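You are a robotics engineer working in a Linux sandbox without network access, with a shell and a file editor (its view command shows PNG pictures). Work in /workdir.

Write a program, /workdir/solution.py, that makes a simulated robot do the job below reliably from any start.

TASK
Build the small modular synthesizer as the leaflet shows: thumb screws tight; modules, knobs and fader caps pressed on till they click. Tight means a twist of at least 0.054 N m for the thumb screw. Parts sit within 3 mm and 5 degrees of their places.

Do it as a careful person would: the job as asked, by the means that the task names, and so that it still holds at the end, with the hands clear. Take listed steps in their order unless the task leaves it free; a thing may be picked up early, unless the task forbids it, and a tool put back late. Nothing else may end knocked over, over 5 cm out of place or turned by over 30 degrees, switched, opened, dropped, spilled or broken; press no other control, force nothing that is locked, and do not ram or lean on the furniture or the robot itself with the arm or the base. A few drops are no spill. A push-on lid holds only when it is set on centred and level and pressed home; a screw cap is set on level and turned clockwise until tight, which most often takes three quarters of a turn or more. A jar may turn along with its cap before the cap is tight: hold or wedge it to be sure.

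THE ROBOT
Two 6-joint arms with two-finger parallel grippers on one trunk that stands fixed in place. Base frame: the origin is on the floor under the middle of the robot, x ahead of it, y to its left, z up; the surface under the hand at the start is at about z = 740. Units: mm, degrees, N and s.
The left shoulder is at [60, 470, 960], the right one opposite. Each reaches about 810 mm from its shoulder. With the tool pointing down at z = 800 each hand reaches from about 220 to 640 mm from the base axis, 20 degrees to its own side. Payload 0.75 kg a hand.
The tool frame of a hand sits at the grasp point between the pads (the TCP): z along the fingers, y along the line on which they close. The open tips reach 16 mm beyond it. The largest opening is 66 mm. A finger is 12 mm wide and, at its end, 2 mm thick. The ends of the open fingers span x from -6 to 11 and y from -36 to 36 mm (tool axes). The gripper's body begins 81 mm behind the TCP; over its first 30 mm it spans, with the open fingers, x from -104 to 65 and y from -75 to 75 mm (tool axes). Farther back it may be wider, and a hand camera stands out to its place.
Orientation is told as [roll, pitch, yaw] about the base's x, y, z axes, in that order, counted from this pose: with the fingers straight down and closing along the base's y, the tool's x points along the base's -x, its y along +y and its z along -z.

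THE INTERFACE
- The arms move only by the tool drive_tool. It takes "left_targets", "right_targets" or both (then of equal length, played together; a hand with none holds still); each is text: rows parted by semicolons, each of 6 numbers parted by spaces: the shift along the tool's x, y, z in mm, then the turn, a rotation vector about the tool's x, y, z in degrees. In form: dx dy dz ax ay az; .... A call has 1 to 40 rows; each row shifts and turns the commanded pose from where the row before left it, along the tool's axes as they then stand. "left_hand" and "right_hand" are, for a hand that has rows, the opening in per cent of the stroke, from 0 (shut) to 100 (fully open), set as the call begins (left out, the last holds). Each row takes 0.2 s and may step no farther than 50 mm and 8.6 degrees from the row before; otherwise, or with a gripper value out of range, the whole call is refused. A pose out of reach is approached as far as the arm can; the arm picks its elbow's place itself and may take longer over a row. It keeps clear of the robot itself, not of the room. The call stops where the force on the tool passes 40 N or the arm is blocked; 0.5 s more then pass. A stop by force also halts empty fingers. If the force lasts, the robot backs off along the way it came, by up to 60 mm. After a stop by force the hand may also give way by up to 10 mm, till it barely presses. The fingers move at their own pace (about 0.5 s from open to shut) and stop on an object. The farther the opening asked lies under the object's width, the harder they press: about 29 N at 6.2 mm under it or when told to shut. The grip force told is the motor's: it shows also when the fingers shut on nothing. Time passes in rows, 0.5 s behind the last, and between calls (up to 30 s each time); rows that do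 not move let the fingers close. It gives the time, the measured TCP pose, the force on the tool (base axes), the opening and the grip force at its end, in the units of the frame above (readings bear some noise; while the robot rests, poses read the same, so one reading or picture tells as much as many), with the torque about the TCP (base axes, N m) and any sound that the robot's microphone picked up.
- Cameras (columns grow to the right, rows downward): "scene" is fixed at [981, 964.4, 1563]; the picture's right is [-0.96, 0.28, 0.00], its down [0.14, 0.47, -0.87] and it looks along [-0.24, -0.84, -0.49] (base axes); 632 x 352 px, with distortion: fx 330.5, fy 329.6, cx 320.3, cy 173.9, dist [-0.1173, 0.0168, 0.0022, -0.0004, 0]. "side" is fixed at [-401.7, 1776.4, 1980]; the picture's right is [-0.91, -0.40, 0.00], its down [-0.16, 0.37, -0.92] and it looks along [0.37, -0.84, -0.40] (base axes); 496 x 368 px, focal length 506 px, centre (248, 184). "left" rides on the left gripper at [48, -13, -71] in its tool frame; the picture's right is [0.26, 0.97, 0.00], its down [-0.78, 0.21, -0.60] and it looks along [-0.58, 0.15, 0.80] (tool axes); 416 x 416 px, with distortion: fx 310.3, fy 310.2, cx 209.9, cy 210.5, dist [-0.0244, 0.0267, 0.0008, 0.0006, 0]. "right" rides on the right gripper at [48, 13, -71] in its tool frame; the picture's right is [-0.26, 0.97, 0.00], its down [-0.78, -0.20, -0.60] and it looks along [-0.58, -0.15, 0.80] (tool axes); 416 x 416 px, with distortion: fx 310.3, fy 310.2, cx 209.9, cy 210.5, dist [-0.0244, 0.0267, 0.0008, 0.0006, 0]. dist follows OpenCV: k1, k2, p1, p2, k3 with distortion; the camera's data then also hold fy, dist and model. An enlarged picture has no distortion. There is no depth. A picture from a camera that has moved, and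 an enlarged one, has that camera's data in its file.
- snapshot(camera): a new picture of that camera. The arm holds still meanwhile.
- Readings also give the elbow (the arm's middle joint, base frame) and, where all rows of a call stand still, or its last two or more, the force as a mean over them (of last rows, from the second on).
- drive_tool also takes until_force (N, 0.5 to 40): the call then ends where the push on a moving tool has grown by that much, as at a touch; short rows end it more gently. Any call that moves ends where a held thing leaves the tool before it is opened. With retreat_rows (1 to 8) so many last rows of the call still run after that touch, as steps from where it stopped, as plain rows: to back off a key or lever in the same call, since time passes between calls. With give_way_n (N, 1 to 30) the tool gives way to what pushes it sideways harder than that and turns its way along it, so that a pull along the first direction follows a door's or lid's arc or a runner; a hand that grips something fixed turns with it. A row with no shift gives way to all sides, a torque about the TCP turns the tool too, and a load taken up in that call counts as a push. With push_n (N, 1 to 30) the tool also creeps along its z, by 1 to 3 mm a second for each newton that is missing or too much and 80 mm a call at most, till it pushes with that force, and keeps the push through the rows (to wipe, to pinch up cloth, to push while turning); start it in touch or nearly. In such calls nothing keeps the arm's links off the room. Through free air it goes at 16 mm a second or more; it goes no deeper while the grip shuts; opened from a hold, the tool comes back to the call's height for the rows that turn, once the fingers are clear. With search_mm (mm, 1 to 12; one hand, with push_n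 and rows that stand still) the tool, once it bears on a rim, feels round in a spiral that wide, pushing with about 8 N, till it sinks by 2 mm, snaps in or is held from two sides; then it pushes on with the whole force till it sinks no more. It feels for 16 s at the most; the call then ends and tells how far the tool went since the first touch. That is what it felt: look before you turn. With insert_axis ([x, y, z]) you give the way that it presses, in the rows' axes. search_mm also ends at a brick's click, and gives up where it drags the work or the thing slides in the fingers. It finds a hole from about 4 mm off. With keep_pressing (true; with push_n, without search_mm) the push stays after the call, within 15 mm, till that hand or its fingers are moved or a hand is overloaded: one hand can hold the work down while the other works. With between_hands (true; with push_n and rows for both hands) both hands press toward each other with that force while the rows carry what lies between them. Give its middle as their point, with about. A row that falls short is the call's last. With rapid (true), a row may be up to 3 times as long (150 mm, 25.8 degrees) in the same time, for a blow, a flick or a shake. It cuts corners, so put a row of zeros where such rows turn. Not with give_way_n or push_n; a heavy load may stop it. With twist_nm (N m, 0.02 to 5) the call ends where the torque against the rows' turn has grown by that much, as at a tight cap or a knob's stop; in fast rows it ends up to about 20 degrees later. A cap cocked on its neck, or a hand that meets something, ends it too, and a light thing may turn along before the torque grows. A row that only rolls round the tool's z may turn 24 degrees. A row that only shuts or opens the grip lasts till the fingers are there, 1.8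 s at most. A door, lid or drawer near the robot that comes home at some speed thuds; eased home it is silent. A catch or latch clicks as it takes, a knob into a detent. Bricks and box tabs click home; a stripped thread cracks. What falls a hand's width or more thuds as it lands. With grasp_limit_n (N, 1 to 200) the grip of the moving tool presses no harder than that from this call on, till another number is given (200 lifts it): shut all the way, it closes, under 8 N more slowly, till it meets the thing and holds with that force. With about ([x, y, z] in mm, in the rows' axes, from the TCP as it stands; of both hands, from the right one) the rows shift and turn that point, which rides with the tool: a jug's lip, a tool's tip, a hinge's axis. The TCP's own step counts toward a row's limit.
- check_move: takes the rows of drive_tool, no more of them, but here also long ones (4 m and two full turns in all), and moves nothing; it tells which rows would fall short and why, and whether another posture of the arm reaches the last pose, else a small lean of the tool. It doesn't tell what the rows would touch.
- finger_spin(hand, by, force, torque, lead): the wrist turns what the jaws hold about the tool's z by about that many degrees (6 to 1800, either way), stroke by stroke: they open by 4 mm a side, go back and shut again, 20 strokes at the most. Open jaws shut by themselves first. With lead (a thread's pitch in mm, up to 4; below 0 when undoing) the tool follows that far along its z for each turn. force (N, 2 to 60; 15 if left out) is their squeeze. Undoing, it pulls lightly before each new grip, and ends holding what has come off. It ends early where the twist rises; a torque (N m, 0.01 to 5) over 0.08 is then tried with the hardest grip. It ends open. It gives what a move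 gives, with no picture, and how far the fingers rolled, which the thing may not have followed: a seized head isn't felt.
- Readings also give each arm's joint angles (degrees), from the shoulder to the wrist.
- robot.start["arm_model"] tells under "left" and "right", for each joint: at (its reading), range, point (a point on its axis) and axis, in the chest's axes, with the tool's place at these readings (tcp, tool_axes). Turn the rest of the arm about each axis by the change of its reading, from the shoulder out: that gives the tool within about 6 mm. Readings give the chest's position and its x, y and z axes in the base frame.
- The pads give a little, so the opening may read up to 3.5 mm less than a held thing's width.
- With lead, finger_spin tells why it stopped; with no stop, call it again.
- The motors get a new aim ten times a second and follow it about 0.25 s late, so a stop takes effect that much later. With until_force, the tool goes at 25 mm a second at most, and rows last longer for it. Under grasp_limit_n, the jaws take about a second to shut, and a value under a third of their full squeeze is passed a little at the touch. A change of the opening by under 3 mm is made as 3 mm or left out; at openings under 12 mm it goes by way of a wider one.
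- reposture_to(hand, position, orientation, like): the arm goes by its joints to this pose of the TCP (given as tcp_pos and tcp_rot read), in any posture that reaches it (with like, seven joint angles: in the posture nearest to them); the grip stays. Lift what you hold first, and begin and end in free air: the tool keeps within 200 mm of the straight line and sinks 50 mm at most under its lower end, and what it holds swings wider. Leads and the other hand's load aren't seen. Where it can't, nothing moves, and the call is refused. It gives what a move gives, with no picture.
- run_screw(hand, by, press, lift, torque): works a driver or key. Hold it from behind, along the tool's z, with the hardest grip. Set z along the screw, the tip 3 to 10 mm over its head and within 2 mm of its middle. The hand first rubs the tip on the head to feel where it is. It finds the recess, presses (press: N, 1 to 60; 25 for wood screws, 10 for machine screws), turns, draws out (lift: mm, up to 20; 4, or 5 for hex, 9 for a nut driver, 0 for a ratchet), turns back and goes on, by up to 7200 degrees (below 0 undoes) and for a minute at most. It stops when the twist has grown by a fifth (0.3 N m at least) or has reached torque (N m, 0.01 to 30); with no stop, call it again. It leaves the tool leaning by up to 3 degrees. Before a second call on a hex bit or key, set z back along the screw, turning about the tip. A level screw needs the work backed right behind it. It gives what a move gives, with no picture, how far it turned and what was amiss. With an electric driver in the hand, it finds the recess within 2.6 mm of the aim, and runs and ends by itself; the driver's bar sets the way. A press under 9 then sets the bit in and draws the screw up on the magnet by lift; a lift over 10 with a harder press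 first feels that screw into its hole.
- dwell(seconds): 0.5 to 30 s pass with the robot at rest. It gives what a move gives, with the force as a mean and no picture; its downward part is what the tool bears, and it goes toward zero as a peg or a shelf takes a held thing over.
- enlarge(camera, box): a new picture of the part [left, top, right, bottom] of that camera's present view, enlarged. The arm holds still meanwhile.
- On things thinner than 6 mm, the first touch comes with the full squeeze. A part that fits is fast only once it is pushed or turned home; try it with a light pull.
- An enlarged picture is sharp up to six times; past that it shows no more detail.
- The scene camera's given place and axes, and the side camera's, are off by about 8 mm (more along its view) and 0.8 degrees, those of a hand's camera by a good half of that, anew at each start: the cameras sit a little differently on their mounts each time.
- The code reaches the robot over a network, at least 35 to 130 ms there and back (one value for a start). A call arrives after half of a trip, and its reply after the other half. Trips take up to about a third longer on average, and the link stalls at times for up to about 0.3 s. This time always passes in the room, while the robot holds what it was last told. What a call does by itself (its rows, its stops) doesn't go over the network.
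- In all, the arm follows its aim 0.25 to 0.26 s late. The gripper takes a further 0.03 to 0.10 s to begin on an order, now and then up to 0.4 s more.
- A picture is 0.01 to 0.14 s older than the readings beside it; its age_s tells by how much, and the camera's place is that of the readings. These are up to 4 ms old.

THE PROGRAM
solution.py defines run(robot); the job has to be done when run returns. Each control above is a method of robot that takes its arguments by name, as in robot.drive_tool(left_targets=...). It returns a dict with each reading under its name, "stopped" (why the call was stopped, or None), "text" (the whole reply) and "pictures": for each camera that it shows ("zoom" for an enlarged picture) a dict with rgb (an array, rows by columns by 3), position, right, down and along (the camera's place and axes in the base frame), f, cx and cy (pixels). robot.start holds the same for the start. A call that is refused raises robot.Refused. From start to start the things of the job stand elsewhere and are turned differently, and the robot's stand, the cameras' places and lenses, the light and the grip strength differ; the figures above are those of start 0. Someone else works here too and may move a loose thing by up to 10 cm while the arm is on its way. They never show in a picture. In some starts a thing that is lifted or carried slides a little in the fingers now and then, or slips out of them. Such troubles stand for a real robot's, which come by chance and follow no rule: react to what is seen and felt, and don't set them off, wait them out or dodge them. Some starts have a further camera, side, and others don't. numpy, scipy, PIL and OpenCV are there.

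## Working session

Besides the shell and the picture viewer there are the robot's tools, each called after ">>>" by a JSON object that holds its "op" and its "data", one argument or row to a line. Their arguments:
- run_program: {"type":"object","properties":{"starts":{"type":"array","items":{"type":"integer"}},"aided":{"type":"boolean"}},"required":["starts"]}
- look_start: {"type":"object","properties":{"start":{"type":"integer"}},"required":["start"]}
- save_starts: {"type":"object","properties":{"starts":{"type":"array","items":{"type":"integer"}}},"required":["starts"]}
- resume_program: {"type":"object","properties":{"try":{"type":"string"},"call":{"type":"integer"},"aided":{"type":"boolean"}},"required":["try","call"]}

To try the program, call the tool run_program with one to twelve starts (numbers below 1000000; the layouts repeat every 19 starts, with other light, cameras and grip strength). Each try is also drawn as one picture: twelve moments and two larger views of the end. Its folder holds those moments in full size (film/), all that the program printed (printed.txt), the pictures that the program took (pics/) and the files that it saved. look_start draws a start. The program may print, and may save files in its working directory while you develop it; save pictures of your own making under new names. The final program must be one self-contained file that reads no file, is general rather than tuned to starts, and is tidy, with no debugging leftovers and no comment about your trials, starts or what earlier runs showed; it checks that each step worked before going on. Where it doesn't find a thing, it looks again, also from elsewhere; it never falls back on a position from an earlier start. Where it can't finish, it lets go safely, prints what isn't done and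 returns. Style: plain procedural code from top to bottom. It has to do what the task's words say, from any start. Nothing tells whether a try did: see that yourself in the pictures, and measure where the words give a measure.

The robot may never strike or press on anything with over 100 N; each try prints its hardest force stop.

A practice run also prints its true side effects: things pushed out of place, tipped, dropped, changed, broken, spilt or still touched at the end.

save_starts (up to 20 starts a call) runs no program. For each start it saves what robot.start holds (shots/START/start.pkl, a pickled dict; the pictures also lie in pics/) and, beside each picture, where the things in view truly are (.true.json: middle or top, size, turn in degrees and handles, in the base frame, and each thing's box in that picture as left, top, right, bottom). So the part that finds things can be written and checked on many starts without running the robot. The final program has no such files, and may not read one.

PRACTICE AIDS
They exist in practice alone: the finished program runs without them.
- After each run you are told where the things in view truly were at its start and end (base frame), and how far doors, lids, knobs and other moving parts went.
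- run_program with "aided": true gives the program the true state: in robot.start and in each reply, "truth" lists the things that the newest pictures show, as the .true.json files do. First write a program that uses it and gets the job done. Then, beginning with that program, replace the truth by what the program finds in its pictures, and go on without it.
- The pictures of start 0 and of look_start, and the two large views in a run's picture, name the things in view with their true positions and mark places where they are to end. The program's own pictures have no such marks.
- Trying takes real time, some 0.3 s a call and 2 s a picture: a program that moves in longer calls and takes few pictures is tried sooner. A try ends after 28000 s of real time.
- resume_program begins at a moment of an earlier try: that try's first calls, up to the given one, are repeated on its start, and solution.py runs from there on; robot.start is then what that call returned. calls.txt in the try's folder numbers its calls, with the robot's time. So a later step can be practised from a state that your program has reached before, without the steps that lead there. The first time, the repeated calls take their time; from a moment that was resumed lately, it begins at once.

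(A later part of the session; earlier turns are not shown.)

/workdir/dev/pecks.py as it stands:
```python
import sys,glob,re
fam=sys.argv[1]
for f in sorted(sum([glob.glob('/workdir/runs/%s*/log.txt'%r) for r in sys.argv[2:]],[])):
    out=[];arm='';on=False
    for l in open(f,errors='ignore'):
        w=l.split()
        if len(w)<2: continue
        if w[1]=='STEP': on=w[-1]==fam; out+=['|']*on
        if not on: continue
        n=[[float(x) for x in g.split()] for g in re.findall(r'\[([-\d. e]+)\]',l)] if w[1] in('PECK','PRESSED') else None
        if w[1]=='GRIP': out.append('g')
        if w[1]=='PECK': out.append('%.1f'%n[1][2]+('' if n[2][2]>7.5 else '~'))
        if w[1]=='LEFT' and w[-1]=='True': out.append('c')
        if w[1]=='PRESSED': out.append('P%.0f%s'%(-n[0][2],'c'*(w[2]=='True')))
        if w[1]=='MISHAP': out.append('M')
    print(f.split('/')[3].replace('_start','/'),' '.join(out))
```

```bash
cd /workdir && cat src/50_motion.py && cat src/20_parts.py
```

```text
# ---------------------------------------------------------------- driving the arms
# arm.aim holds the joint angles of the commanded pose. Friction lets a joint trail its aim: by
# TRAIL[1] when it moves the positive way and by TRAIL[0] the other way.

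TRAIL = np.array([[-0.1, -1.0, -0.3, -0.08, -0.12, -0.1], [0.1, 0.3, 0.15, 0.08, 0.08, 0.1]])
STIFFNESS = np.array([0.75, 4.6, 4.0, 1.4, 0.65, 0.2])  # N m for each degree
STROKE = 66.0
TIP = np.array([3.2, 0, 16.3])  # the middle of the fingertips, in the tool's axes


def read_pose(reply, side):
    roll, pitch, yaw = reply[side + '_tcp_rot']
    return pose(about(2, yaw) @ about(1, pitch) @ about(0, roll) @ POINTING_DOWN, reply[side + '_tcp_pos'])


def new_arm(side, start):
    out = 1 if side == 'left' else -1
    arm = Record(name=side, out=out, shoulder=pose(at=(60, 470 * out, 960)), signs=np.array([-out, 1, 1, -out, 1, -out]),
                 holds=None, aim=None)
    picture = arm.lens = start['pictures'][side]
    axes = Rotation.from_matrix(np.c_[picture['right'], picture['down'], picture['along']]).as_matrix()
    arm.base = new_frame('base', None, arm.shoulder, (5, 4, 3, 0.3, 0.3, 0))
    arm.links = new_frame('links', arm.base, pose(), (0.7, 0.7, 0.7, 2, 2, 3), angles=np.zeros(6))
    arm.links.offsets = np.zeros(6)
    arm.tool = new_frame('tool', arm.links, pose(), 0)
    arm.camera = new_frame('camera', arm.tool, inv(read_pose(start, side)) @ pose(axes, picture['position']), (4, 3, 5, 0.5, 0.5, 0.5))
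    arm.fingers = [new_thing(f'{s} finger') for s in SIGNS]
    for finger in arm.fingers:
        put(finger, pose(), 0, arm.tool)
    world.arms.append(arm)
    return arm


def set_fingers(arm, width):
    arm.width = width
    for s, finger in zip(SIGNS, arm.fingers):
        finger.pose = pose(at=(0, s * width / 2, 0))


def take_readings(reply):
    """Sets both arms' links and fingers from a reply. The error of the last posture fades as an arm moves."""
    for arm in world.arms:
        q = np.delete(reply[arm.name + '_joint angles'], 2) * arm.signs
        effect = jacobian(q) / np.repeat([4, 1.2], 3)[:, None]
        miss = step_between(arm.shoulder @ linkage(q)[0], read_pose(reply, arm.name)) / np.repeat([4, 1.2], 3)
        q = q + np.linalg.solve(effect.T @ effect + np.eye(6), effect.T @ miss)
        kept = np.exp(-norm(q - arm.links.angles) / 25)
        arm.tool.pose = nudged(pose(), kept * step_between(pose(), arm.tool.pose))
        world.doubt[arm.tool.slot] *= kept
        world.doubt[:, arm.tool.slot] *= kept
        loosen(arm.tool, np.sqrt(1 - kept ** 2) * np.repeat([0.4, 0.12], 3))
        arm.links.angles, arm.links.pose = q, linkage(q + arm.links.offsets)[0]
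        set_fingers(arm, reply[arm.name + '_gripper_width'])
        arm.force = np.array(reply.get(arm.name + '_mean force', reply[arm.name + '_ft_force']))
        if arm.aim is None:
            arm.aim = q


def begin(robot):
    world.robot, world.frames, world.things, world.arms, world.doubt = robot, [], [], [], np.zeros((0, 0))
    world.table, world.edge, world.work_poses = new_thing('table'), NEAREST, {}
    put(world.table, pose(at=TABLE_TOP * Z), 0)
    world.left, world.right = new_arm('left', robot.start), new_arm('right', robot.start)
    take_readings(robot.dwell(seconds=0.5))


def rows_of(arm, aims):
    path = linkage(np.array([arm.aim, *aims]))[0]
    steps = inv(path[:-1]) @ path[1:]
    return [' '.join(f'{value:.3f}' for value in row) for row in np.c_[steps[:, :3, 3], turn_of(steps)]]


def drive(arm, aims, opening=None, **options):
    """Commands a row for each set of joint angles, and the opening in mm. A stop that wasn't asked for is a mishap."""
    rows = rows_of(arm, aims)
    if opening is not None:
        options[arm.name + '_hand'] = float(np.clip(100 * opening / STROKE, 0, 100))
    for first in range(0, len(rows), 40):
        reply = world.robot.drive_tool(**{arm.name + '_targets': '; '.join(rows[first:first + 40])}, **options)
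        take_readings(reply)
        log_reply(arm, reply, aims[-1], len(rows))  # dev
        world.clicked |= any(sound in str(reply.get('heard')) for sound in ('snap', 'click'))
        if reply['stopped']:
            break
    arm.aim = arm.links.angles if reply['stopped'] else np.array(aims[-1])
    if arm.holds and arm.width < 2:
        raise Mishap(f'the {arm.holds.name} slipped out of the fingers')
    if reply['stopped'] and 'twist_nm' not in options:
        raise Mishap(reply['stopped'])
    return reply


def set_grip(arm, opening):
    drive(arm, [arm.aim] * 2, opening)


def relax(arm):
    """In free air no joint is farther from its aim than friction allows: a greater gap is a drift of the aim."""
    arm.aim = arm.links.angles + np.clip(arm.aim - arm.links.angles, *TRAIL)


def spaced(corners, stride=42):
    """Joint angles along the lines between corners, close enough together to be rows."""
    rows = []
    for a, b in zip(corners, corners[1:]):
        path = linkage(np.linspace(a, b, 13))[0]
        steps = inv(path[:-1]) @ path[1:]
        count = 12 * max(norm(steps[:, :3, 3], axis=1).max() / stride, norm(turn_of(steps), axis=1).max() / min(8.2, stride / 3))
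        rows.extend(np.linspace(a, b, int(count) + 2)[1:])
    return rows


def follow(arm, corners, opening=None, stride=42):
    """Moves through sets of joint angles, aiming past each by as much as the joints will trail."""
    ways = np.diff([arm.links.angles, *corners], axis=0)
    aims = corners + TRAIL.mean(0) + 0.8 * np.ptp(TRAIL, axis=0) * np.clip(ways / 0.2, -1, 1)
    reply = drive(arm, spaced([arm.aim, *aims], stride), opening)
    relax(arm)
    return reply


def bears(arm):
    """Whether the tool is pushed upward by more than the joints' friction can account for."""
    return arm.force[2] > 7.5


def nudge(arm, T, point=TIP):
    """One small step that brings a point of the tool toward where the pose T has it.
    The large joints move in jerks, so each of them is only used where that pays."""
    q, weights = arm.links.angles, np.array([1, 1, 0.8, 0.7, 0.7, 1])
    miss = step_between(placed(arm.tool) @ pose(at=point), T @ pose(at=point)) * weights
    effect, choices = jacobian(q + arm.links.offsets, point) * weights[:, None], []
    for large in itertools.product((0, 1), repeat=3):
        used = effect * (*large, 1, 1, 1)
        step = np.linalg.solve(used.T @ used + 0.05 * np.eye(6), used.T @ miss)
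        choices.append((np.sum((used @ step - miss) ** 2) + np.sum((0.13 * used) ** 2), step))
    step = min(choices, key=lambda choice: choice[0])[1]
    aim = np.where(abs(step) > 0.05, q + step + np.where(step > 0, TRAIL[1], TRAIL[0]), 0.85 * arm.aim + 0.15 * q)
    reply = drive(arm, [*spaced([arm.aim, aim], 12), aim])
    if not bears(arm):
        arm.aim = arm.aim + np.sign(step) * ((arm.links.angles - q) * np.sign(step) > 0.08) * (abs(step) > 0.05)
        relax(arm)
    return reply


def miss_of(arm, T, point=TIP):
    return apply(T, point) - apply(placed(arm.tool), point)


def creep(arm, T, tolerance=0.6, point=TIP, tries=8):
    """Nudges till a point of the tool is where the pose T has it; its height matters less."""
    for _ in range(tries):
        if norm(miss_of(arm, T, point) * [1, 1, 0.4]) < tolerance and norm(step_between(placed(arm.tool), T)[3:]) < 2.2:
            return
        nudge(arm, T, point)


# ---------------------------------------------------------------- the things

TABLE_TOP, NEAREST = 740.0, 195.0  # nearer than that, the robot's own body is in the way
RAIL_TOP, PANEL, SHAFT_TOP, SCREW_Y = 44.0, 2.4, 15.0, -57.0
MODULES = {  # width, place along the case, places of the shafts; in the leaflet's order
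    'red': (60, -98, (20, -14)), 'blue': (46, -44, (20, -14)), 'yellow': (50, 5, (20,)),
    'green': (46, 54, (22, -14)), 'white': (50, 103, (4,)),
}
RACK_HOLES = [(-5, y, 21) for y in (-72, -36, 0, 36, 72)]
SIGNS = (-1, 1)


def spot(paint, x, y, radius, z, blur=0.15):
    return rod(paint, x, y, radius, (z, z + 0.02), blur)


def case_solids():
    solids = [box('black', (-149, 149), (-70, 70), (0, 8), 0.5), box('pcb', (-125, 125), (-7, 43), (8, 22), 0.4)]
    for s in SIGNS:
        solids += [box('rail', (-132.3, 132.3), (50 * s, 70 * s), (RAIL_TOP - 0.02, RAIL_TOP)),
                   box('mirror', (-132.3, 132.3), (50 * s, 70 * s), (32, RAIL_TOP - 0.02), None),
                   box('black', (-132.3, 132.3), (50 * s, 70 * s), (8, 32), None),
                   box('black', (128 * s, 132.3 * s), (-50, 50), (8, RAIL_TOP - 0.1), None)]
        solids += [rod('beech', 141 * s, 45 * t, 2.9, (8, 24.6), 0.4) for t in SIGNS]
    for _, x, _ in MODULES.values():
        solids += [spot('hole', x, SCREW_Y, 1.8, RAIL_TOP), box('white', span(x, 31.2), span(20.1, 17.2), (22, 30.2), 0.25),
                   box('mirror', span(x, 24), span(20.1, 10), (30.2, 30.22), 0.25)]
    return solids


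def board_solids():
    solids = [box('board', (-144.7, 144.7), (-99.7, 99.7), (0, 9), 0.4), box('walnut', (-17, 7), (-95, 95), (9, 21))]
    solids += [spot('hole', x, y, 2, z) for x, y, z in RACK_HOLES]
    return solids + [box('beech', (x + 9 * s, x + 15 * s), (35 * t, 55 * t), (9, 18.8), 0.4)
                     for x in (58, 118) for s in SIGNS for t in SIGNS]


def holder_solids():
    return [box('holder', (-164.5, 164.5), (-69.6, 69.6), (0, 7.5), 0.7)] + [
        box('holder', (-164.5, 164.5), (52 * s, 66 * s), (7.5, 33.6), 0.5) for s in SIGNS]


def module_solids(colour):
    width, _, shafts = MODULES[colour]
    solids = [box(colour, span(0, width + 0.3), (-64, 64), (-PANEL, 0)), spot('hole', 0, SCREW_Y, 2.4, 0, 0.4),
              box('black', (-13.4, 13.4), (47.8, 58.2), (0, 17.4), 0.5),
              box('black', span(0, width - 8), (-46, 46), (-14, -PANEL), None),
              box('black', (-11.5, 11.5), (15.5, 24.5), (-24, -14), None)]
    for s in SIGNS:
        solids += [spot('rail', 13 * s, -38, 4, 2.3, 0.25), spot('hole', 13 * s, -38, 1.45, 2.32, 0.25)]
    if colour == 'white':  # its black lettering
        solids.append(box('paper', (-17, 17), (37, 47.8), (0, 0.02), None))
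    return solids + [rod('steel', 0, y, 2.4, (2, SHAFT_TOP), 0.8) for y in shafts]


def knob_solids(colour):
    return [rod('black', 0, 0, 8.7, (-8, 7.4), 0.4), rod(colour, 0, 0, 7.9, (7.6, 8.05)), spot('hole', 0, 0, 3, -8.02, None)]


def finger_solids(s):
    return [wedge('finger', ((-20.5, 18.6), (5.25 * s, 25.2 * s), -36), ((-1.8, 8.2), (0.1 * s, 2.2 * s), 16.3), 0.1),
            wedge('finger', ((-30, 27), (8 * s, 42 * s), -81), ((-20.5, 18.6), (5.25 * s, 25.2 * s), -36), None),
            box('finger', (0, 27), (7 * s, 40 * s), (-81, -43), None)]


SHAPES = {
    'table': shape([box('table', (-1000, 2000), (-1500, 1500), (-40, 0), None)]),
    'case': shape(case_solids()), 'board': shape(board_solids()), 'holder': shape(holder_solids()),
    'leaflet': shape([wedge('paper', ((-210, 210), (-96, 96), 0), ((-210, 210), (37, 41), 265), None)]),
    'cheek': shape([box('walnut', (-7.85, 7.85), (-69.6, 69.6), (-22.9, 22.8), 0.35)]
                   + [spot('hole', 0, 45 * s, 3.3, -22.92, 0.4) for s in SIGNS]),
    'screw': shape([rod('steel', 0, 0, 6.8, (-5.5, 5), 0.35), rod('steel', 0, 0, 4, (-8.5, -5.5), 0.35),
                    rod('steel', 0, 0, 1.6, (-18, -8.5), 0.35), spot('rail', 0, 0, 6.2, 5.48, 0.4)]),
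    'cap': shape([box('green', (-6, 6), (-9, 9), (-8, 5.8), 0.35), box('green', (-5.5, 5.5), (-8.5, 8.5), (5.8, 7.8), 0.5),
                  box('white', (-0.9, 0.9), (-8.4, 8.4), (7.8, 8), 0.2), box('hole', (-3, 3), (-3, 3), (-8.02, -8), 0.3)]),
    **{colour + ' module': shape(module_solids(colour)) for colour in MODULES},
    **{colour + ' knob': shape(knob_solids(colour)) for colour in MODULES if colour != 'green'},
    **{f'{s} finger': shape(finger_solids(s)) for s in SIGNS},
}
```

```bash
cd /workdir && cat src/40_vision.py src/30_frames.py
```

```text
# ---------------------------------------------------------------- fitting the model to a picture

def view_of(arm, picture):
    """A picture without distortion, with what is needed to relate it to the model."""
    K = np.array([[picture['f'], 0, picture['cx'] - 0.5], [0, picture.get('fy', picture['f']), picture['cy'] - 0.5], [0, 0, 1]])
    rgb = np.ascontiguousarray(picture['rgb'])
    size = rgb.shape[1::-1]
    if 'dist' in picture:
        maps = cv2.initUndistortRectifyMap(K, np.array(picture['dist'], float), None, K, size, cv2.CV_32FC1)
        rgb = cv2.remap(rgb, *maps, cv2.INTER_CUBIC, borderMode=cv2.BORDER_REPLICATE)
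    return Record(frame=arm.camera, camera=placed(arm.camera), focal=np.diag(K)[:2], middle=K[:2, 2], size=np.array(size),
                  rgb=cv2.GaussianBlur(rgb.astype(np.float32), (0, 0), 0.7),
                  fingers={finger.slot.start: inv(placed(arm.camera)) @ placed(finger) for one in world.arms for finger in one.fingers})


def frozen(view):
    """The view with its camera's place taken as settled, so that it stays of use after the arm has moved."""
    return Record(**{**vars(view), 'frame': None})


def scene_of(things, view):
    """The things' solids, with the fingers where they were when the view was taken."""
    fingers = {slot: view.camera @ T for slot, T in view.fingers.items()}
    return scenery([(thing.shape, fingers.get(thing.slot.start, placed(thing))) for thing in things])


def project(view, points):
    local = (points - view.camera[:3, 3]) @ view.camera[:3, :3]
    return local[..., :2] / np.maximum(local[..., 2:], 1e-3) * view.focal + view.middle


def rays_of(view, pixels):
    return unit((pixels - view.middle) / view.focal @ view.camera[:3, :2].T + view.camera[:3, 2])


def in_picture(view, pixels, border=3):
    return np.all((pixels > border) & (pixels < view.size - 1 - border), -1)


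def colours_at(image, pixels):
    """The image's values at a two-dimensional array of pixels."""
    return cv2.remap(image, pixels.astype(np.float32), None, cv2.INTER_LINEAR, borderMode=cv2.BORDER_REPLICATE)


def shaded(paint, facing):
    light = np.where(paint == PAINTS.index('finger'), 0.8, 0.58 + 0.42 * np.clip(facing[:, 2], -0.3, 1))
    return PAINT_RGB[paint] * light[:, None]


def grid(xs, ys):
    return np.stack(np.meshgrid(xs, ys), -1)


def rendered(view, scene, pixels):
    """The distance, solid and normal that a scene has at each pixel."""
    rays = rays_of(view, pixels.reshape(-1, 2))
    parts = [cast(scene, view.camera[:3, 3], rays[k:k + 4000]) for k in range(0, len(rays), 4000)]
    return [np.concatenate(part).reshape(pixels.shape[:-1] + part[0].shape[1:]) for part in zip(*parts)]


def likeness(view):
    """For each paint and pixel, from 0 to 1, how well the paint explains the colour under the picture's light."""
    scene, seen = scene_of(known_things(), view), np.log(view.rgb + 12)
    pixels = grid(np.arange(4, view.size[0], 8), np.arange(4, view.size[1], 8))
    _, first, facing = rendered(view, scene, pixels)
    paint = scene['paint'][first]
    lit = (first >= 0) & (facing[..., 2] > 0.8) & (PAINT_RGB[paint].max(-1) > 85)
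    tints, tint = (colours_at(seen, pixels) - np.log(PAINT_RGB[paint] + 12))[lit], np.zeros(3)
    for width in (0.2, 0.15, 0.1, 0.07, 0.07):
        gaps = tints - tint
        weights = np.exp(-np.sum((gaps - 0.7 * gaps.mean(1, keepdims=True)) ** 2, 1) / (2 * width ** 2))
        tint += weights @ gaps / (weights.sum() + 0.01)
    view.tint = tint  # dev
    maps, grain = [], 0.035 + 2 / np.exp(seen.mean(-1))
    for name, rgb in PAINT.items():
        expected = np.minimum(np.log(np.add(rgb, 12)) + tint, np.log(267))
        gaps = seen - expected.astype(np.float32)
        light = gaps.mean(-1)
        hue = expected - expected.mean() - tint + tint.mean()
        along = (gaps - light[..., None]) @ unit(hue)
        across = np.sum((gaps - light[..., None]) ** 2, -1) - along ** 2
        low, high = SHADES.get(name, (-0.6, 0.2))
        misfit = across / grain ** 2 + (along / (grain + 0.25 * norm(hue))) ** 2 + ((light - np.clip(light, low, high)) / 0.15) ** 2
        maps.append(1 / (1 + misfit / 2))
    return np.array(maps, np.float32)


def looked_up(maps, paint, pixels, outside=0.0):
    """The mean of the paints' maps over a set of pixels, for each set in a stack."""
    column, row = np.moveaxis(np.rint(pixels).astype(int), -1, 0)
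    inside = (column >= 0) & (column < maps.shape[2]) & (row >= 0) & (row < maps.shape[1])
    return np.mean(np.where(inside, maps[paint, row * inside, column * inside], outside), -1)


def picture_shift(view):
    """The turn and shift that lay the model's picture on the real one, as a function of pixels."""
    things, maps = known_things(), likeness(view)
    scene, pixels = scene_of(things, view), grid(np.arange(0, view.size[0], 7), np.arange(0, view.size[1], 7))
    _, first, _ = rendered(view, scene, pixels)
    fingers = cv2.resize(np.uint8(scene['paint'][first] == PAINTS.index('finger')), tuple(view.size)) > 0
    maps[:, fingers] = 0.6
    scene = scene_of(known_things([view.frame.parent]), view)
    paint = scene['paint'][np.maximum(rendered(view, scene, pixels)[1], 0)]
    telling = cv2.dilate(np.uint8(paint != PAINTS.index('table')), np.ones((7, 7))) > 0
    best = np.zeros(3)

    def moved(points, moves):
        return (points - view.middle) @ about(2, moves[..., 2] / 5)[..., :2, :2] + view.middle + moves[..., None, :2]

    for stride in (9, 3, 1) if telling.any() else ():
        moves = best + stride * np.array(list(itertools.product(range(-6, 7), range(-6, 7), range(-4, 5))))
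        best = moves[np.argmax(looked_up(maps, paint[telling], moved(pixels[telling], moves), 0.6) - 1e-4 * norm(moves, axis=1))]
    return lambda points: moved(points, best) - points


def visible_edges(view, things, fitted):
    """The marks of the fitted things that should show in the view, with the colours on their two sides."""
    scene, eye, rows = scene_of(things, view), view.camera[:3, 3], []
    for owner, thing in enumerate(things):
        T, marks = placed(thing), thing.shape['marks'][:None if thing in fitted else 0]
        rows.append(np.c_[apply(T, marks[:, :3]), marks[:, 3:6] @ T[:3, :3].T, marks[:, 6:], np.full(len(marks), owner)])
    rows = np.concatenate(rows)
    across = np.cross(rows[:, 3:6], unit(rows[:, :3] - eye))
    rows[:, :3] += unit(across) * rows[:, 6:7]
    rows = rows[(norm(across, axis=1) > 0.2) & in_picture(view, project(view, rows[:, :3]))]
    point, direction, solid, owner = rows[:, :3], rows[:, 3:6], rows[:, 7].astype(int), rows[:, 9].astype(int)
    across, pixel = unit(np.cross(direction, point - eye)), project(view, point)
    depth, first, facing = cast(scene, eye, unit(np.r_[point - 0.1 * across, point + 0.1 * across] - eye))
    colours = shaded(scene['paint'][first], facing).reshape(2, -1, 3)
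    first, depth = first.reshape(2, -1), depth.reshape(2, -1)
    own = (scene['owner'][first] == owner) & (scene['index'][first] == solid)
    shows = (own.any(0) & (first.min(0) >= 0) & (depth.min(0) > norm(point - eye, axis=1) - 1.5)
             & (norm(np.log(colours[1] / colours[0]), axis=1) > 0.3))
    normal = unit(project(view, point + 0.1 * direction) - pixel)[:, ::-1] * [-1, 1]
    scale = 10 * np.sum((project(view, point + 0.1 * across) - pixel) * normal, 1)
    edges = dict(point=point, across=across, pixel=pixel, normal=normal * np.sign(scale)[:, None], scale=abs(scale),
                 behind=colours[0], beyond=colours[1], owner=owner, solid=solid, blur=rows[:, 8])
    return Record(**{name: values[shows] for name, values in edges.items()})


def find_edges(view, edges, reach):
    """For each mark, the offsets and strengths of up to three like edges within its reach, in pixels."""
    steps = np.arange(-int(reach.max()) - 2, int(reach.max()) + 3)
    pixels = edges.pixel[:, None] + steps[:, None] * edges.normal[:, None]
    along = edges.normal[:, None, ::-1] * [-1.5, 1.5]
    profile = sum(colours_at(view.rgb, pixels + k * along) for k in (-1, 0, 1)) / 3
    change = np.log(edges.beyond / edges.behind)
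    change = unit(change - 0.75 * change.mean(1, keepdims=True)) / unit(edges.behind + edges.beyond)
    slope = np.einsum('nsc,nc->ns', profile[:, 2:] - profile[:, :-2], change) / 2
    light = cv2.blur(norm(profile, axis=2), (9, 1), borderType=cv2.BORDER_REPLICATE)[:, 2:-2] + 25
    before, here, after = slope[:, :-2], slope[:, 1:-1], slope[:, 2:]
    strength = np.where((here > before) & (here >= after) & (abs(steps[2:-2]) <= reach[:, None]), here / light, 0)
    strength[strength < np.maximum(0.03, 0.35 * strength.max(1, keepdims=True))] = 0
    offset = steps[2:-2] + 0.5 * (before - after) / np.minimum(before - 2 * here + after, -1e-6) * (strength > 0)
    best = np.argsort(-strength, 1)[:, :3]
    return np.take_along_axis(offset, best, 1), np.take_along_axis(strength, best, 1)


def fit(view, fitted, widest=40, shift=None, things=None):
    """Updates all unknowns from the edges of the fitted things, and notes how many of each one's were found."""
    saved, things = belief(), things or known_things()
    values, vectors = np.linalg.eigh(world.doubt)
    root = vectors[:, values > 1e-7] * np.sqrt(values[values > 1e-7])
    guess, edges = np.zeros(root.shape[1]), None
    for thing in fitted:
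        thing.support = None
    for share in (3, 3, 3, 1.3, 0.5, 0) if shift else (3, 1.3, 0.5, 0):
        view.camera = placed(view.frame) if view.frame else view.camera
        edges = visible_edges(view, things, fitted)
        if len(edges.owner) < 6:
            return restore(saved)
        motion = np.c_[edges.across, np.cross(edges.point, edges.across)] * edges.scale[:, None]
        effect, camera = np.zeros((len(motion), len(guess))), twists(view.frame)
        for owner in np.unique(edges.owner):
            effect[edges.owner == owner] = motion[edges.owner == owner] @ ((twists(things[owner]) - camera) @ root)
        if shift:
            offset = np.sum(shift(edges.pixel) * edges.normal, 1)
            guess, shift = np.linalg.solve(100 * np.eye(len(guess)) + effect.T @ effect, effect.T @ offset), None
            restore(saved, root @ guess)
            continue
        noise = np.hypot(0.4, edges.blur * edges.scale)
        reach = np.clip(np.minimum(share * norm(effect, axis=1), share * widest / 3), 1.5 + 3 * noise, None)
        offset, strength = find_edges(view, edges, reach)
        offset += (effect @ guess)[:, None]
        _, solid, marks = np.unique(1000 * edges.owner + edges.solid, return_inverse=True, return_counts=True)
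        for narrowing in 0.6 * 0.65 ** np.arange(7):
            width = np.hypot(2 * noise, narrowing * reach)
            misses = offset - (effect @ guess)[:, None]
            best = np.arange(len(width)), np.argmax(np.sqrt(strength) / (1 + (misses / width[:, None]) ** 2) ** 2, 1)
            weight = (strength[best] > 0) * (2 / width / (1 + (misses[best] / width) ** 2)) ** 2 / (1 + marks[solid] / 20)
            information = np.eye(len(guess)) + (effect.T * weight) @ effect
            guess = np.linalg.solve(information, effect.T @ (weight * offset[best]))
        restore(saved, root @ guess)
    world.doubt = root @ np.linalg.solve(information, root.T)
    view.camera = placed(view.frame) if view.frame else view.camera
    found = (strength[best] > 0) & (abs(misses[best]) < 0.3 + 2 * noise)
    plainness = np.minimum(norm(np.log(edges.beyond / edges.behind), axis=1), 1)
    for owner in np.unique(edges.owner):
        things[owner].marks = plainness[edges.owner == owner].sum()
        if things[owner].marks > 10:
            things[owner].support = np.average(found, weights=plainness * (edges.owner == owner))
    view.edges, view.found = edges, found  # dev
    return None


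def landmarks():
    return [thing for thing in known_things() if thing.family != 'finger']


def poorly_seen(things, limit=0.5):
    return [thing for thing in things if thing.support is not None and thing.support < limit]


def observe(view):
    """Fits all known things. One that doesn't match may have been nudged; if not, it is left out and noted as missed."""
    saved, things = belief(), landmarks()
    fit(view, things)
    doubted, missing = poorly_seen(things), []
    for _ in range(2 if doubted else 0):
        restore(saved)
        for thing in doubted:
            if thing not in missing:
                loosen(thing, (2, 0.3, 2, 1, 6, 1) if is_held(thing) else np.minimum(leeway(thing, 3), (3, 3, 0.3, 0.5, 0.5, 3)))
        fit(view, [thing for thing in things if thing not in missing])
        missing = poorly_seen(doubted, 0.6)
        if not missing:
            break
    for thing in things:
        if thing.support is not None:
            thing.missed = thing.support < 0.38


def refit(view, thing):
    """Tries whether a thing fits far better some mm away, on its ground or between the fingers that hold it."""
    saved, T, marks, second = belief(), thing.pose, thing.marks, Z if is_held(thing) else Y
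    doubt = (1.5, 0.3, 1.5, 1, 4, 1) if is_held(thing) else leeway(thing, 1.5) * [1, 1, 0.2, 0.2, 0.2, 1]
    fits = [(max(thing.support + 0.2, 0.6), False, saved)]
    for a, b in itertools.product(range(-10, 11, 5), repeat=2):
        restore(saved)
        put(thing, placed(thing.parent) @ shifted(T, a * X + b * second), doubt, thing.parent)
        fit(view, [thing])
        fits.append(((thing.support or 0) * min(thing.marks / (0.8 * marks), 1) - norm((thing.pose - T)[:3, 3]) / 200, True, belief()))
    _, better, best = max(fits, key=lambda one: one[0])
    restore(best)
    thing.missed &= not better
    log('REFIT', thing.name, better, round(_, 2), step_between(T, thing.pose))  # dev


# ---------------------------------------------------------------- what is known, and how well
# Each thing and each link of an arm is a frame: a pose in its parent's axes with six unknowns.
# world.doubt is the covariance of all these unknowns.

world = Record(robot=None, frames=[], things=[], arms=[], doubt=None, clicked=False)


def new_frame(name, parent, T, doubt, **more):
    count = 6 * len(world.frames)
    frame = Record(name=name, slot=slice(count, count + 6), parent=parent, pose=T, offsets=None, **more)
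    world.frames.append(frame)
    world.doubt = np.pad(world.doubt, (0, 6))
    loosen(frame, doubt)
    return frame


def new_thing(kind):
    thing = new_frame(kind, None, pose(), 0, family=kind.split()[-1], shape=SHAPES[kind], known=False,
                      support=None, missed=False, seat=None)
    world.things.append(thing)
    return thing


def loosen(frame, doubt):
    world.doubt[frame.slot, frame.slot] += np.diag(np.ones(6) * np.square(doubt))


def placed(frame):
    """The frame's pose in the base frame."""
    return pose() if frame is None else placed(frame.parent) @ frame.pose


def put(thing, T, doubt, parent=None):
    """Takes the thing to be at T (base frame) and to move with parent from now on."""
    thing.parent, thing.pose, thing.known = parent, inv(placed(parent)) @ T, True
    world.doubt[thing.slot] = world.doubt[:, thing.slot] = 0
    loosen(thing, doubt)


def rides_on(frame, carrier):
    return frame is not None and (frame is carrier or rides_on(frame.parent, carrier))


def is_held(thing):
    return any(thing.parent is arm.tool for arm in world.arms)


def named(kind):
    return [thing for thing in world.things if thing.name == kind]


def known_things(but=()):
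    return [thing for thing in world.things if thing.known and not any(rides_on(thing, other) for other in but)]


def twists(frame):
    """How the frame moves with each unknown: the shift at the base's origin and the turn in radians."""
    out = np.zeros((6, len(world.doubt)))
    while frame is not None:
        above = placed(frame.parent)
        R = above[:3, :3]
        if frame.offsets is None:
            out[:, frame.slot] = np.block([[R, np.cross(apply(above, frame.pose[:3, 3]), R.T).T * DEG], [0 * R, R * DEG]])
        else:
            _, points, axes = linkage(frame.angles + frame.offsets)
            out[:, frame.slot] = np.c_[np.cross(apply(above, points), axes @ R.T), axes @ R.T].T * DEG
        frame = frame.parent
    return out


def belief():
    return [(frame.parent, frame.pose, frame.offsets) for frame in world.frames], world.doubt.copy()


def restore(saved, step=None):
    """Goes back to a saved belief, and from there by a step in all unknowns."""
    world.doubt = saved[1].copy()
    for frame, state in zip(world.frames, saved[0]):
        frame.parent, frame.pose, frame.offsets = state
        if step is not None and frame.offsets is None:
            frame.pose = nudged(frame.pose, step[frame.slot])
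        elif step is not None:
            frame.offsets = frame.offsets + step[frame.slot]
            frame.pose = linkage(frame.angles + frame.offsets)[0]


# ---------------------------------------------------------------- the arms' linkage

UPPER_ARM, FOREARM, HAND = np.array([59.55, 0, 300]), 300.0, 199.7
FLANGE = np.array([[0, 0, 1.0], [0, 1, 0], [-1, 0, 0]])
POINTING_DOWN = np.diag([-1.0, 1, -1])


def linkage(q):
    """The tool's pose seen from the shoulder, and a point and the direction of each joint's axis."""
    q = np.moveaxis(np.asarray(q, float), -1, 0)
    waist = about(2, q[0])
    elbow = waist @ about(1, q[1]) @ UPPER_ARM
    forearm = waist @ about(1, q[1] + q[2] - 90) @ about(0, q[3])
    wrist = elbow + FOREARM * forearm[..., 0]
    hand = forearm @ about(1, q[4]) @ about(0, q[5])
    return (pose(hand @ FLANGE, wrist + HAND * hand[..., 0]),
            np.array([0 * elbow, 0 * elbow, elbow, wrist, wrist, wrist]),
            np.array([waist[..., 2], waist[..., 1], waist[..., 1], forearm[..., 0], forearm[..., 1], hand[..., 0]]))


def jacobian(q, point=(0, 0, 0)):
    """The shift of a point of the tool and the tool's turn for one degree of each joint."""
    T, points, axes = linkage(q)
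    return np.c_[np.cross(axes, apply(T, point) - points) * DEG, axes].T


def joint_angles(T):
    """The inverse of linkage; the elbow's angle is nan where T is out of reach."""
    wrist = T[..., :3, 3] - HAND * T[..., :3, 2]
    far, upper, crank = norm(wrist, axis=-1), norm(UPPER_ARM), heading(UPPER_ARM[::-2])
    at_shoulder, at_elbow = (np.arccos(np.clip(c, -1, 1)) / DEG for c in (
        (upper ** 2 + far ** 2 - FOREARM ** 2) / (2 * upper * far), (far ** 2 - upper ** 2 - FOREARM ** 2) / (2 * upper * FOREARM)))
    q = [heading(wrist), angle_between(wrist, Z) - at_shoulder - crank, at_elbow + crank]
    M = np.swapaxes(about(2, q[0]) @ about(1, q[1] + q[2] - 90), -1, -2) @ T[..., :3, :3] @ FLANGE.T
    return np.stack([q[0], q[1], np.where(at_elbow > 0, q[2], np.nan), np.arctan2(M[..., 1, 0], -M[..., 2, 0]) / DEG,
                     np.arccos(np.clip(M[..., 0, 0], -1, 1)) / DEG, np.arctan2(M[..., 0, 1], M[..., 0, 2]) / DEG], -1)


def angles_for(arm, T):
    """What the joints read when the tool truly is at T."""
    return joint_angles(inv(arm.base.pose) @ T) - arm.links.offsets


def tool_at(arm, q):
    return arm.base.pose @ linkage(q + arm.links.offsets)[0]
```

```bash
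cd /workdir && ls runs | tail -14; cat dev/lg dev/seg; python3 dev/pecks.py cheek 028 | cut -c1-220; python3 dev/pecks.py screw 028 | cut -c1-220
```

```text
027_start56
027_start74
028_start39
028_start41
028_start42
028_start43
028_start44
028_start46
028_start47
028_start48
028_start51
028_start52
028_start53
028_start74
#!/bin/bash
# lg RUN [pattern]
grep -E "${2:-STEP|plan|GRIP|LAID|PECK|LEFT|PRESSED|STROKE|MISHAP|FAILED|DOUBT|work pose|fits}" /workdir/runs/$1*/log.txt | cut -c1-${3:-210}; grep -A30 CRASH /workdir/runs/$1*/log.txt | tail -12
#!/bin/bash
# seg RUN t0 t1 [exclude] [width]
awk -v a=$2 -v b=$3 '$1+0>=a && $1+0<=b' /workdir/runs/$1/log.txt | grep -a -v -E "${4:- \. [lr] }" | sed 's/  */ /g' | cut -c1-${5:-150}
028/39 | g -1.0 P-1 | g g 7.7 P1
028/41 | g 15.2 -3.6 P0 | g g 0.7 P1
028/42 | g 17.6 -0.7 P0 | g g 0.8 P-1
028/43 | g 17.7 17.3 -0.5 P-0 | g g -1.7 P0
028/44 | g 15.9 -0.8 P-0 | g g 16.9 17.0 17.1 17.3 17.4 16.9 16.9 16.5 16.4 16.2 16.5 M | g -0.5 P0
028/46 | g 19.2 18.4 18.9 18.3 20.4 19.3 19.3 21.8 20.6 21.4 22.5 M | g 18.3 18.6 18.8 19.3 20.1 19.4 21.2 22.0 20.0 21.5 21.4 M | g 0.8 P1 | g g g -2.1 P-0
028/47 | g -4.7~ 12.3 P19 M | g 3.2 P1 | M | M | M | M | M | M | M
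028/48 | g 0.1 P0 | g g -0.2 P-0
028/51 | g -0.9 P0 | g g 15.7 -1.1 P1
028/52 | g 0.1 P0 | g g M | g -2.8 P1
028/53 | g 0.8 P1 | g g 5.6 P1
028/74 | g 16.2 16.4 18.6 17.8 19.8 0.7 P0 | g g g g 16.9 0.3 P1
028/39 | g 4.4 | g 7.6 7.0 3.5 | g g 1.6 g 3.5 M | g g 5.8 | g g 10.6 0.5 g 4.3 | g g 2.2 g 4.2 M | g 4.7
028/41 | g 4.9 | g g 9.5 9.3 9.6 9.6 9.6 5.8 g M | g 3.5 | g g -0.5 g 9.4 3.7 | g g -0.9 g 3.6 | M | g g -0.7 g 3.8
028/42 | g 4.8 | g 3.5 | g 9.4 9.3 8.4 3.5 | g 4.1 | g 3.5
028/43 | g 1.1 | g 8.0 6.4 | g 5.7 M | g 7.5 2.3 | g 3.8 | M | M | M | M | M | M | M
028/44 | g 4.5 | g 4.2 | g 4.2 | g g 1.0 g 3.8 | g 8.9 9.2 10.2 10.5 1.1 g 3.9
028/46 | g 4.5 | g g -0.6 g 4.7 | g 10.2 10.3 10.3 10.3 10.3 10.1 10.1 10.0 10.0 10.4 0.7 g 4.3 | g g -0.7 g 4.5 | M | M | M | g g -0.0 g 10.0 4.4 M | M | M | M
028/47 
028/48 | g 4.1 | g 4.6 | g 4.0 | g g 9.4 9.8 9.5 9.5 -0.0 g 4.5 | M | g -0.4 g 3.6
028/51 | g 4.6 | g 9.8 9.8 9.8 9.7 9.6 9.5 9.5 9.5 9.5 -0.1 g 3.5 | g 0.2 g 4.3 | M | g g -0.7 g 4.0 | g g 9.7 9.6 9.5 9.6 0.1 g 3.1 M | M | M | M | M | M | M
028/52 | g 4.1 | g 7.2 4.0 | g g 0.3 g 7.4 6.9 7.0 6.7 8.2 8.7 2.7 | g g -0.4 g 8.2 4.6 | M | g g -0.5 g 4.8
028/53 | g 4.5 | g 5.5 | g 9.7 9.4 10.3 10.0 0.7 g 4.4 M | M | | g g 9.8 11.9 22.4 22.1 20.5 18.7 16.4 11.1 11.8 12.2 7.5 g 3.6 | M M | M | g -0.9 g 2.8
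028/74 | g -0.8 g 4.5 | g g -0.1 g 4.3 | g 0.4 g 9.6 4.1 | M | g g 9.4 9.8 -0.4 g 4.1 | g g 4.4 M | g M | M | M | M | M | M M M M
```

```bash
cd /workdir && dev/lg 028_start46 'STEP [0-2] |plan|GRIP cheek|PECK cheek|watch.*cheek|MISHAP|REFIT cheek' 200 | head -70
```

```text
 273.7 STEP 0 cheek
 273.7 plan cheek [ 431.6 -260.   772.1] yaw -0.3 tilt 0.4 cost 0.1 checks 9 r [ 432. -260.  772.] lean 0/0 op 13 > r [ 406. -100.  771.] lean 0/0 op 13
 280.2 view 95 watch 1_finger:0.74 -1_finger:0.10 case:0.92 board:0.95 cheek:0.93 screw:0.71 screw:0.88
 285.9 GRIP cheek 15.1 16 [0.4  0.35 0.1 ]
 285.9 view 96 watch 1_finger:0.74 -1_finger:0.10 case:0.92 board:0.96 cheek:0.89 screw:0.88 screw:0.90
 290.9 view 97 watch 1_finger:0.74 -1_finger:0.10 case:0.91 board:0.86 cheek:0.88 screw:0.84
 294.0 view 98 watch 1_finger:0.74 -1_finger:0.10 case:0.94 board:0.93 cheek:0.92 screw:0.73
 301.1 PECK cheek [0. 0. 0.] [ 0.46  0.81 19.19 -0.57  0.82 -0.22] [4. 2. 8.]
 305.6 view 99 watch 1_finger:0.74 -1_finger:0.10 case:0.92 board:0.91 cheek:0.94 screw:0.86
 313.7 PECK cheek [0. 0. 0.] [-0.3   1.03 18.36  0.16  1.22  0.23] [-7. -9. 11.]
 318.2 view 100 watch 1_finger:0.74 -1_finger:0.10 case:0.94 board:0.93 cheek:0.94 screw:0.83
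 322.4 PECK cheek [0. 0. 0.] [-0.45  0.15 18.87  1.26 -0.35  0.43] [2. 2. 8.]
 327.1 view 101 watch 1_finger:0.74 -1_finger:0.10 case:0.90 board:0.91 cheek:0.96 screw:0.85
 332.3 PECK cheek [1.2 0.  0. ] [ 0.54  0.68 18.32  0.85  0.63 -0.11] [-10. -11.  13.]
 336.9 view 102 watch 1_finger:0.74 -1_finger:0.10 case:0.93 board:0.94 cheek:0.96 screw:0.83
 342.0 PECK cheek [-1.07  0.9   0.  ] [-0.64  1.23 20.41  0.91  0.58 -0.04] [-12. -13.   8.]
 346.5 view 103 watch 1_finger:0.74 -1_finger:0.10 case:0.94 board:0.91 cheek:0.92 screw:0.78
 353.6 PECK cheek [ 0.28 -1.58  0.  ] [ 0.8  -3.33 19.34  1.02  0.57 -0.07] [-8. -5. 10.]
 358.2 view 104 watch 1_finger:0.74 -1_finger:0.10 case:0.94 board:0.90 cheek:0.96 screw:0.83
 365.2 PECK cheek [0.9  1.56 0.  ] [ 0.14  0.5  19.26  0.71  0.65  0.27] [-7. -7.  8.]
 369.6 view 105 watch 1_finger:0.74 -1_finger:0.10 case:0.93 board:0.92 cheek:0.93 screw:0.76
 374.7 PECK cheek [-1.88 -0.68  0.  ] [-1.46  0.6  21.84 -0.31  1.03 -0.3 ] [ 6.  1. 11.]
 379.0 view 106 watch 1_finger:0.74 -1_finger:0.10 case:0.94 board:0.91 cheek:0.80 screw:0.80
 382.2 PECK cheek [ 2.07 -0.75  0.  ] [ 0.27 -0.85 20.58  1.67  0.03  0.31] [5. 4. 8.]
 386.7 view 107 watch 1_finger:0.74 -1_finger:0.10 case:0.92 board:0.90 cheek:0.84 screw:0.81
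 392.8 PECK cheek [-1.2   2.08  0.  ] [-1.26  1.57 21.37  1.3   0.95  0.27] [ 5.  4. 10.]
 397.1 view 108 watch 1_finger:0.74 -1_finger:0.10 case:0.92 board:0.83 cheek:0.97 screw:0.78
 403.4 PECK cheek [-0.45 -2.56  0.  ] [-0.37 -4.06 22.47  1.63 -0.25  0.07] [-10. -10.   8.]
 404.4 MISHAP the cheek doesn't go in
 410.6 view 109 watch 1_finger:0.74 -1_finger:0.10 case:0.92 board:0.94 cheek:0.82 screw:0.85 screw:0.70
 418.1 view 110 watch 1_finger:0.74 -1_finger:0.10 case:0.96 board:0.91 cheek:0.88 cheek:0.64 screw:0.92 screw:0.82 screw:0.79
 418.1 STEP 0 cheek
 422.4 plan cheek [ 431.5 -256.6  772.8] yaw -0.8 tilt 0.8 cost 0.1 checks 9 r [ 431. -257.  773.] lean 1/-0 op 13 > r [ 408. -100.  771.] lean 0/0 op 13
 426.6 view 114 watch 1_finger:0.74 -1_finger:0.10 case:0.91 board:0.91 cheek:0.93 cheek:0.65 screw:0.69 screw:0.90
 432.7 GRIP cheek 15.1 16 [0.29 0.3  0.16]
 432.7 view 115 watch 1_finger:0.74 -1_finger:0.10 case:0.91 board:0.97 cheek:0.87 screw:0.88
 437.7 view 116 watch 1_finger:0.74 -1_finger:0.10 case:0.92 board:0.84 cheek:0.91 screw:0.85
 441.0 view 117 watch 1_finger:0.74 -1_finger:0.10 case:0.91 board:0.93 cheek:0.94 screw:0.84
 449.1 PECK cheek [0. 0. 0.] [-1.07  0.89 18.34  0.86  0.54  0.17] [-13. -13.  10.]
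 453.9 view 118 watch 1_finger:0.74 -1_finger:0.10 case:0.92 board:0.93 cheek:0.92 screw:0.82
 461.9 PECK cheek [0. 0. 0.] [-0.47  1.05 18.58  0.54  0.21  0.19] [ -9. -11.  11.]
 466.5 view 119 watch 1_finger:0.74 -1_finger:0.10 case:0.92 board:0.90 cheek:0.92 screw:0.70
 474.6 PECK cheek [0. 0. 0.] [-0.61 -0.9  18.78  1.84  0.37  0.49] [-6. -6. 16.]
 479.3 view 120 watch 1_finger:0.74 -1_finger:0.10 case:0.93 board:0.93 cheek:0.94 screw:0.86
 484.5 PECK cheek [1.2 0.  0. ] [ 0.68  0.71 19.33 -0.04  1.44  0.26] [-5. -5.  8.]
 489.0 view 121 watch 1_finger:0.74 -1_finger:0.10 case:0.91 board:0.93 cheek:0.96 screw:0.78
 496.1 PECK cheek [-1.07  0.9   0.  ] [-0.54  1.27 20.1   0.58  0.58 -0.21] [-6. -9.  9.]
 501.1 view 122 watch 1_finger:0.74 -1_finger:0.10 case:0.93 board:0.93 cheek:0.93 screw:0.80
 507.2 PECK cheek [ 0.28 -1.58  0.  ] [-0.25 -0.76 19.37  1.32 -0.38  0.37] [-4. -6. 11.]
 511.8 view 123 watch 1_finger:0.74 -1_finger:0.10 case:0.92 board:0.92 cheek:0.94 screw:0.78
 518.8 PECK cheek [0.9  1.56 0.  ] [ 0.75  1.68 21.21  0.18  0.94  0.21] [-6. -5.  8.]
 523.4 view 124 watch 1_finger:0.74 -1_finger:0.10 case:0.93 board:0.90 cheek:0.93 screw:0.78
 528.5 PECK cheek [-1.88 -0.68  0.  ] [-1.23  0.05 21.99  0.82  0.47  0.3 ] [-2. -3.  9.]
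 532.6 view 125 watch 1_finger:0.74 -1_finger:0.10 case:0.94 board:0.92 cheek:0.86 screw:0.80
 539.0 PECK cheek [ 2.07 -0.75  0.  ] [ 1.91 -2.16 20.04  1.2   0.31  0.12] [-2. -1. 10.]
 543.5 view 126 watch 1_finger:0.74 -1_finger:0.10 case:0.93 board:0.89 cheek:0.95 screw:0.84
 548.6 PECK cheek [-1.2   2.08  0.  ] [-0.86 -0.26 21.5   1.23  0.82  0.3 ] [ 5.  3. 10.]
 553.1 view 127 watch 1_finger:0.74 -1_finger:0.10 case:0.95 board:0.90 cheek:0.74 screw:0.83
 555.3 PECK cheek [-0.45 -2.56  0.  ] [-0.24 -2.3  21.35  0.67  0.48  0.13] [7. 4. 9.]
 556.3 MISHAP the cheek doesn't go in
 562.6 view 128 watch 1_finger:0.74 -1_finger:0.10 case:0.87 board:0.94 cheek:0.89 screw:0.69
 569.2 view 129 watch 1_finger:0.74 -1_finger:0.10 case:0.91 board:0.82 cheek:0.66 cheek:0.67 screw:0.30 screw:0.73 screw:0.18
 569.2 STEP 0 cheek
 578.7 plan cheek [ 539.8 -319.6  769.3] yaw 151.7 tilt 8.4 cost 0.2 checks 9 r [ 540. -320.  769.] lean 8/7 op 13 > r [409. -99. 771.] lean 0/0 op 13
 584.4 view 135 watch 1_finger:0.74 -1_finger:0.10 board:1.00 cheek:0.71
 592.1 GRIP cheek 15.1 16 [0.04 0.08 0.52]
 592.1 view 136 watch 1_finger:0.74 -1_finger:0.10 board:1.00 cheek:0.85
 597.1 view 137 watch 1_finger:0.74 -1_finger:0.10 case:0.90 board:0.78 cheek:0.87 cheek:0.78 screw:0.65
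 600.7 view 138 watch 1_finger:0.74 -1_finger:0.10 case:0.93 board:0.91 cheek:0.57 cheek:0.83 screw:0.87
 612.7 PECK cheek [0. 0. 0.] [-0.26 -0.62  0.83  0.31  0.14 -0.12] [-3. -3.  9.]
```

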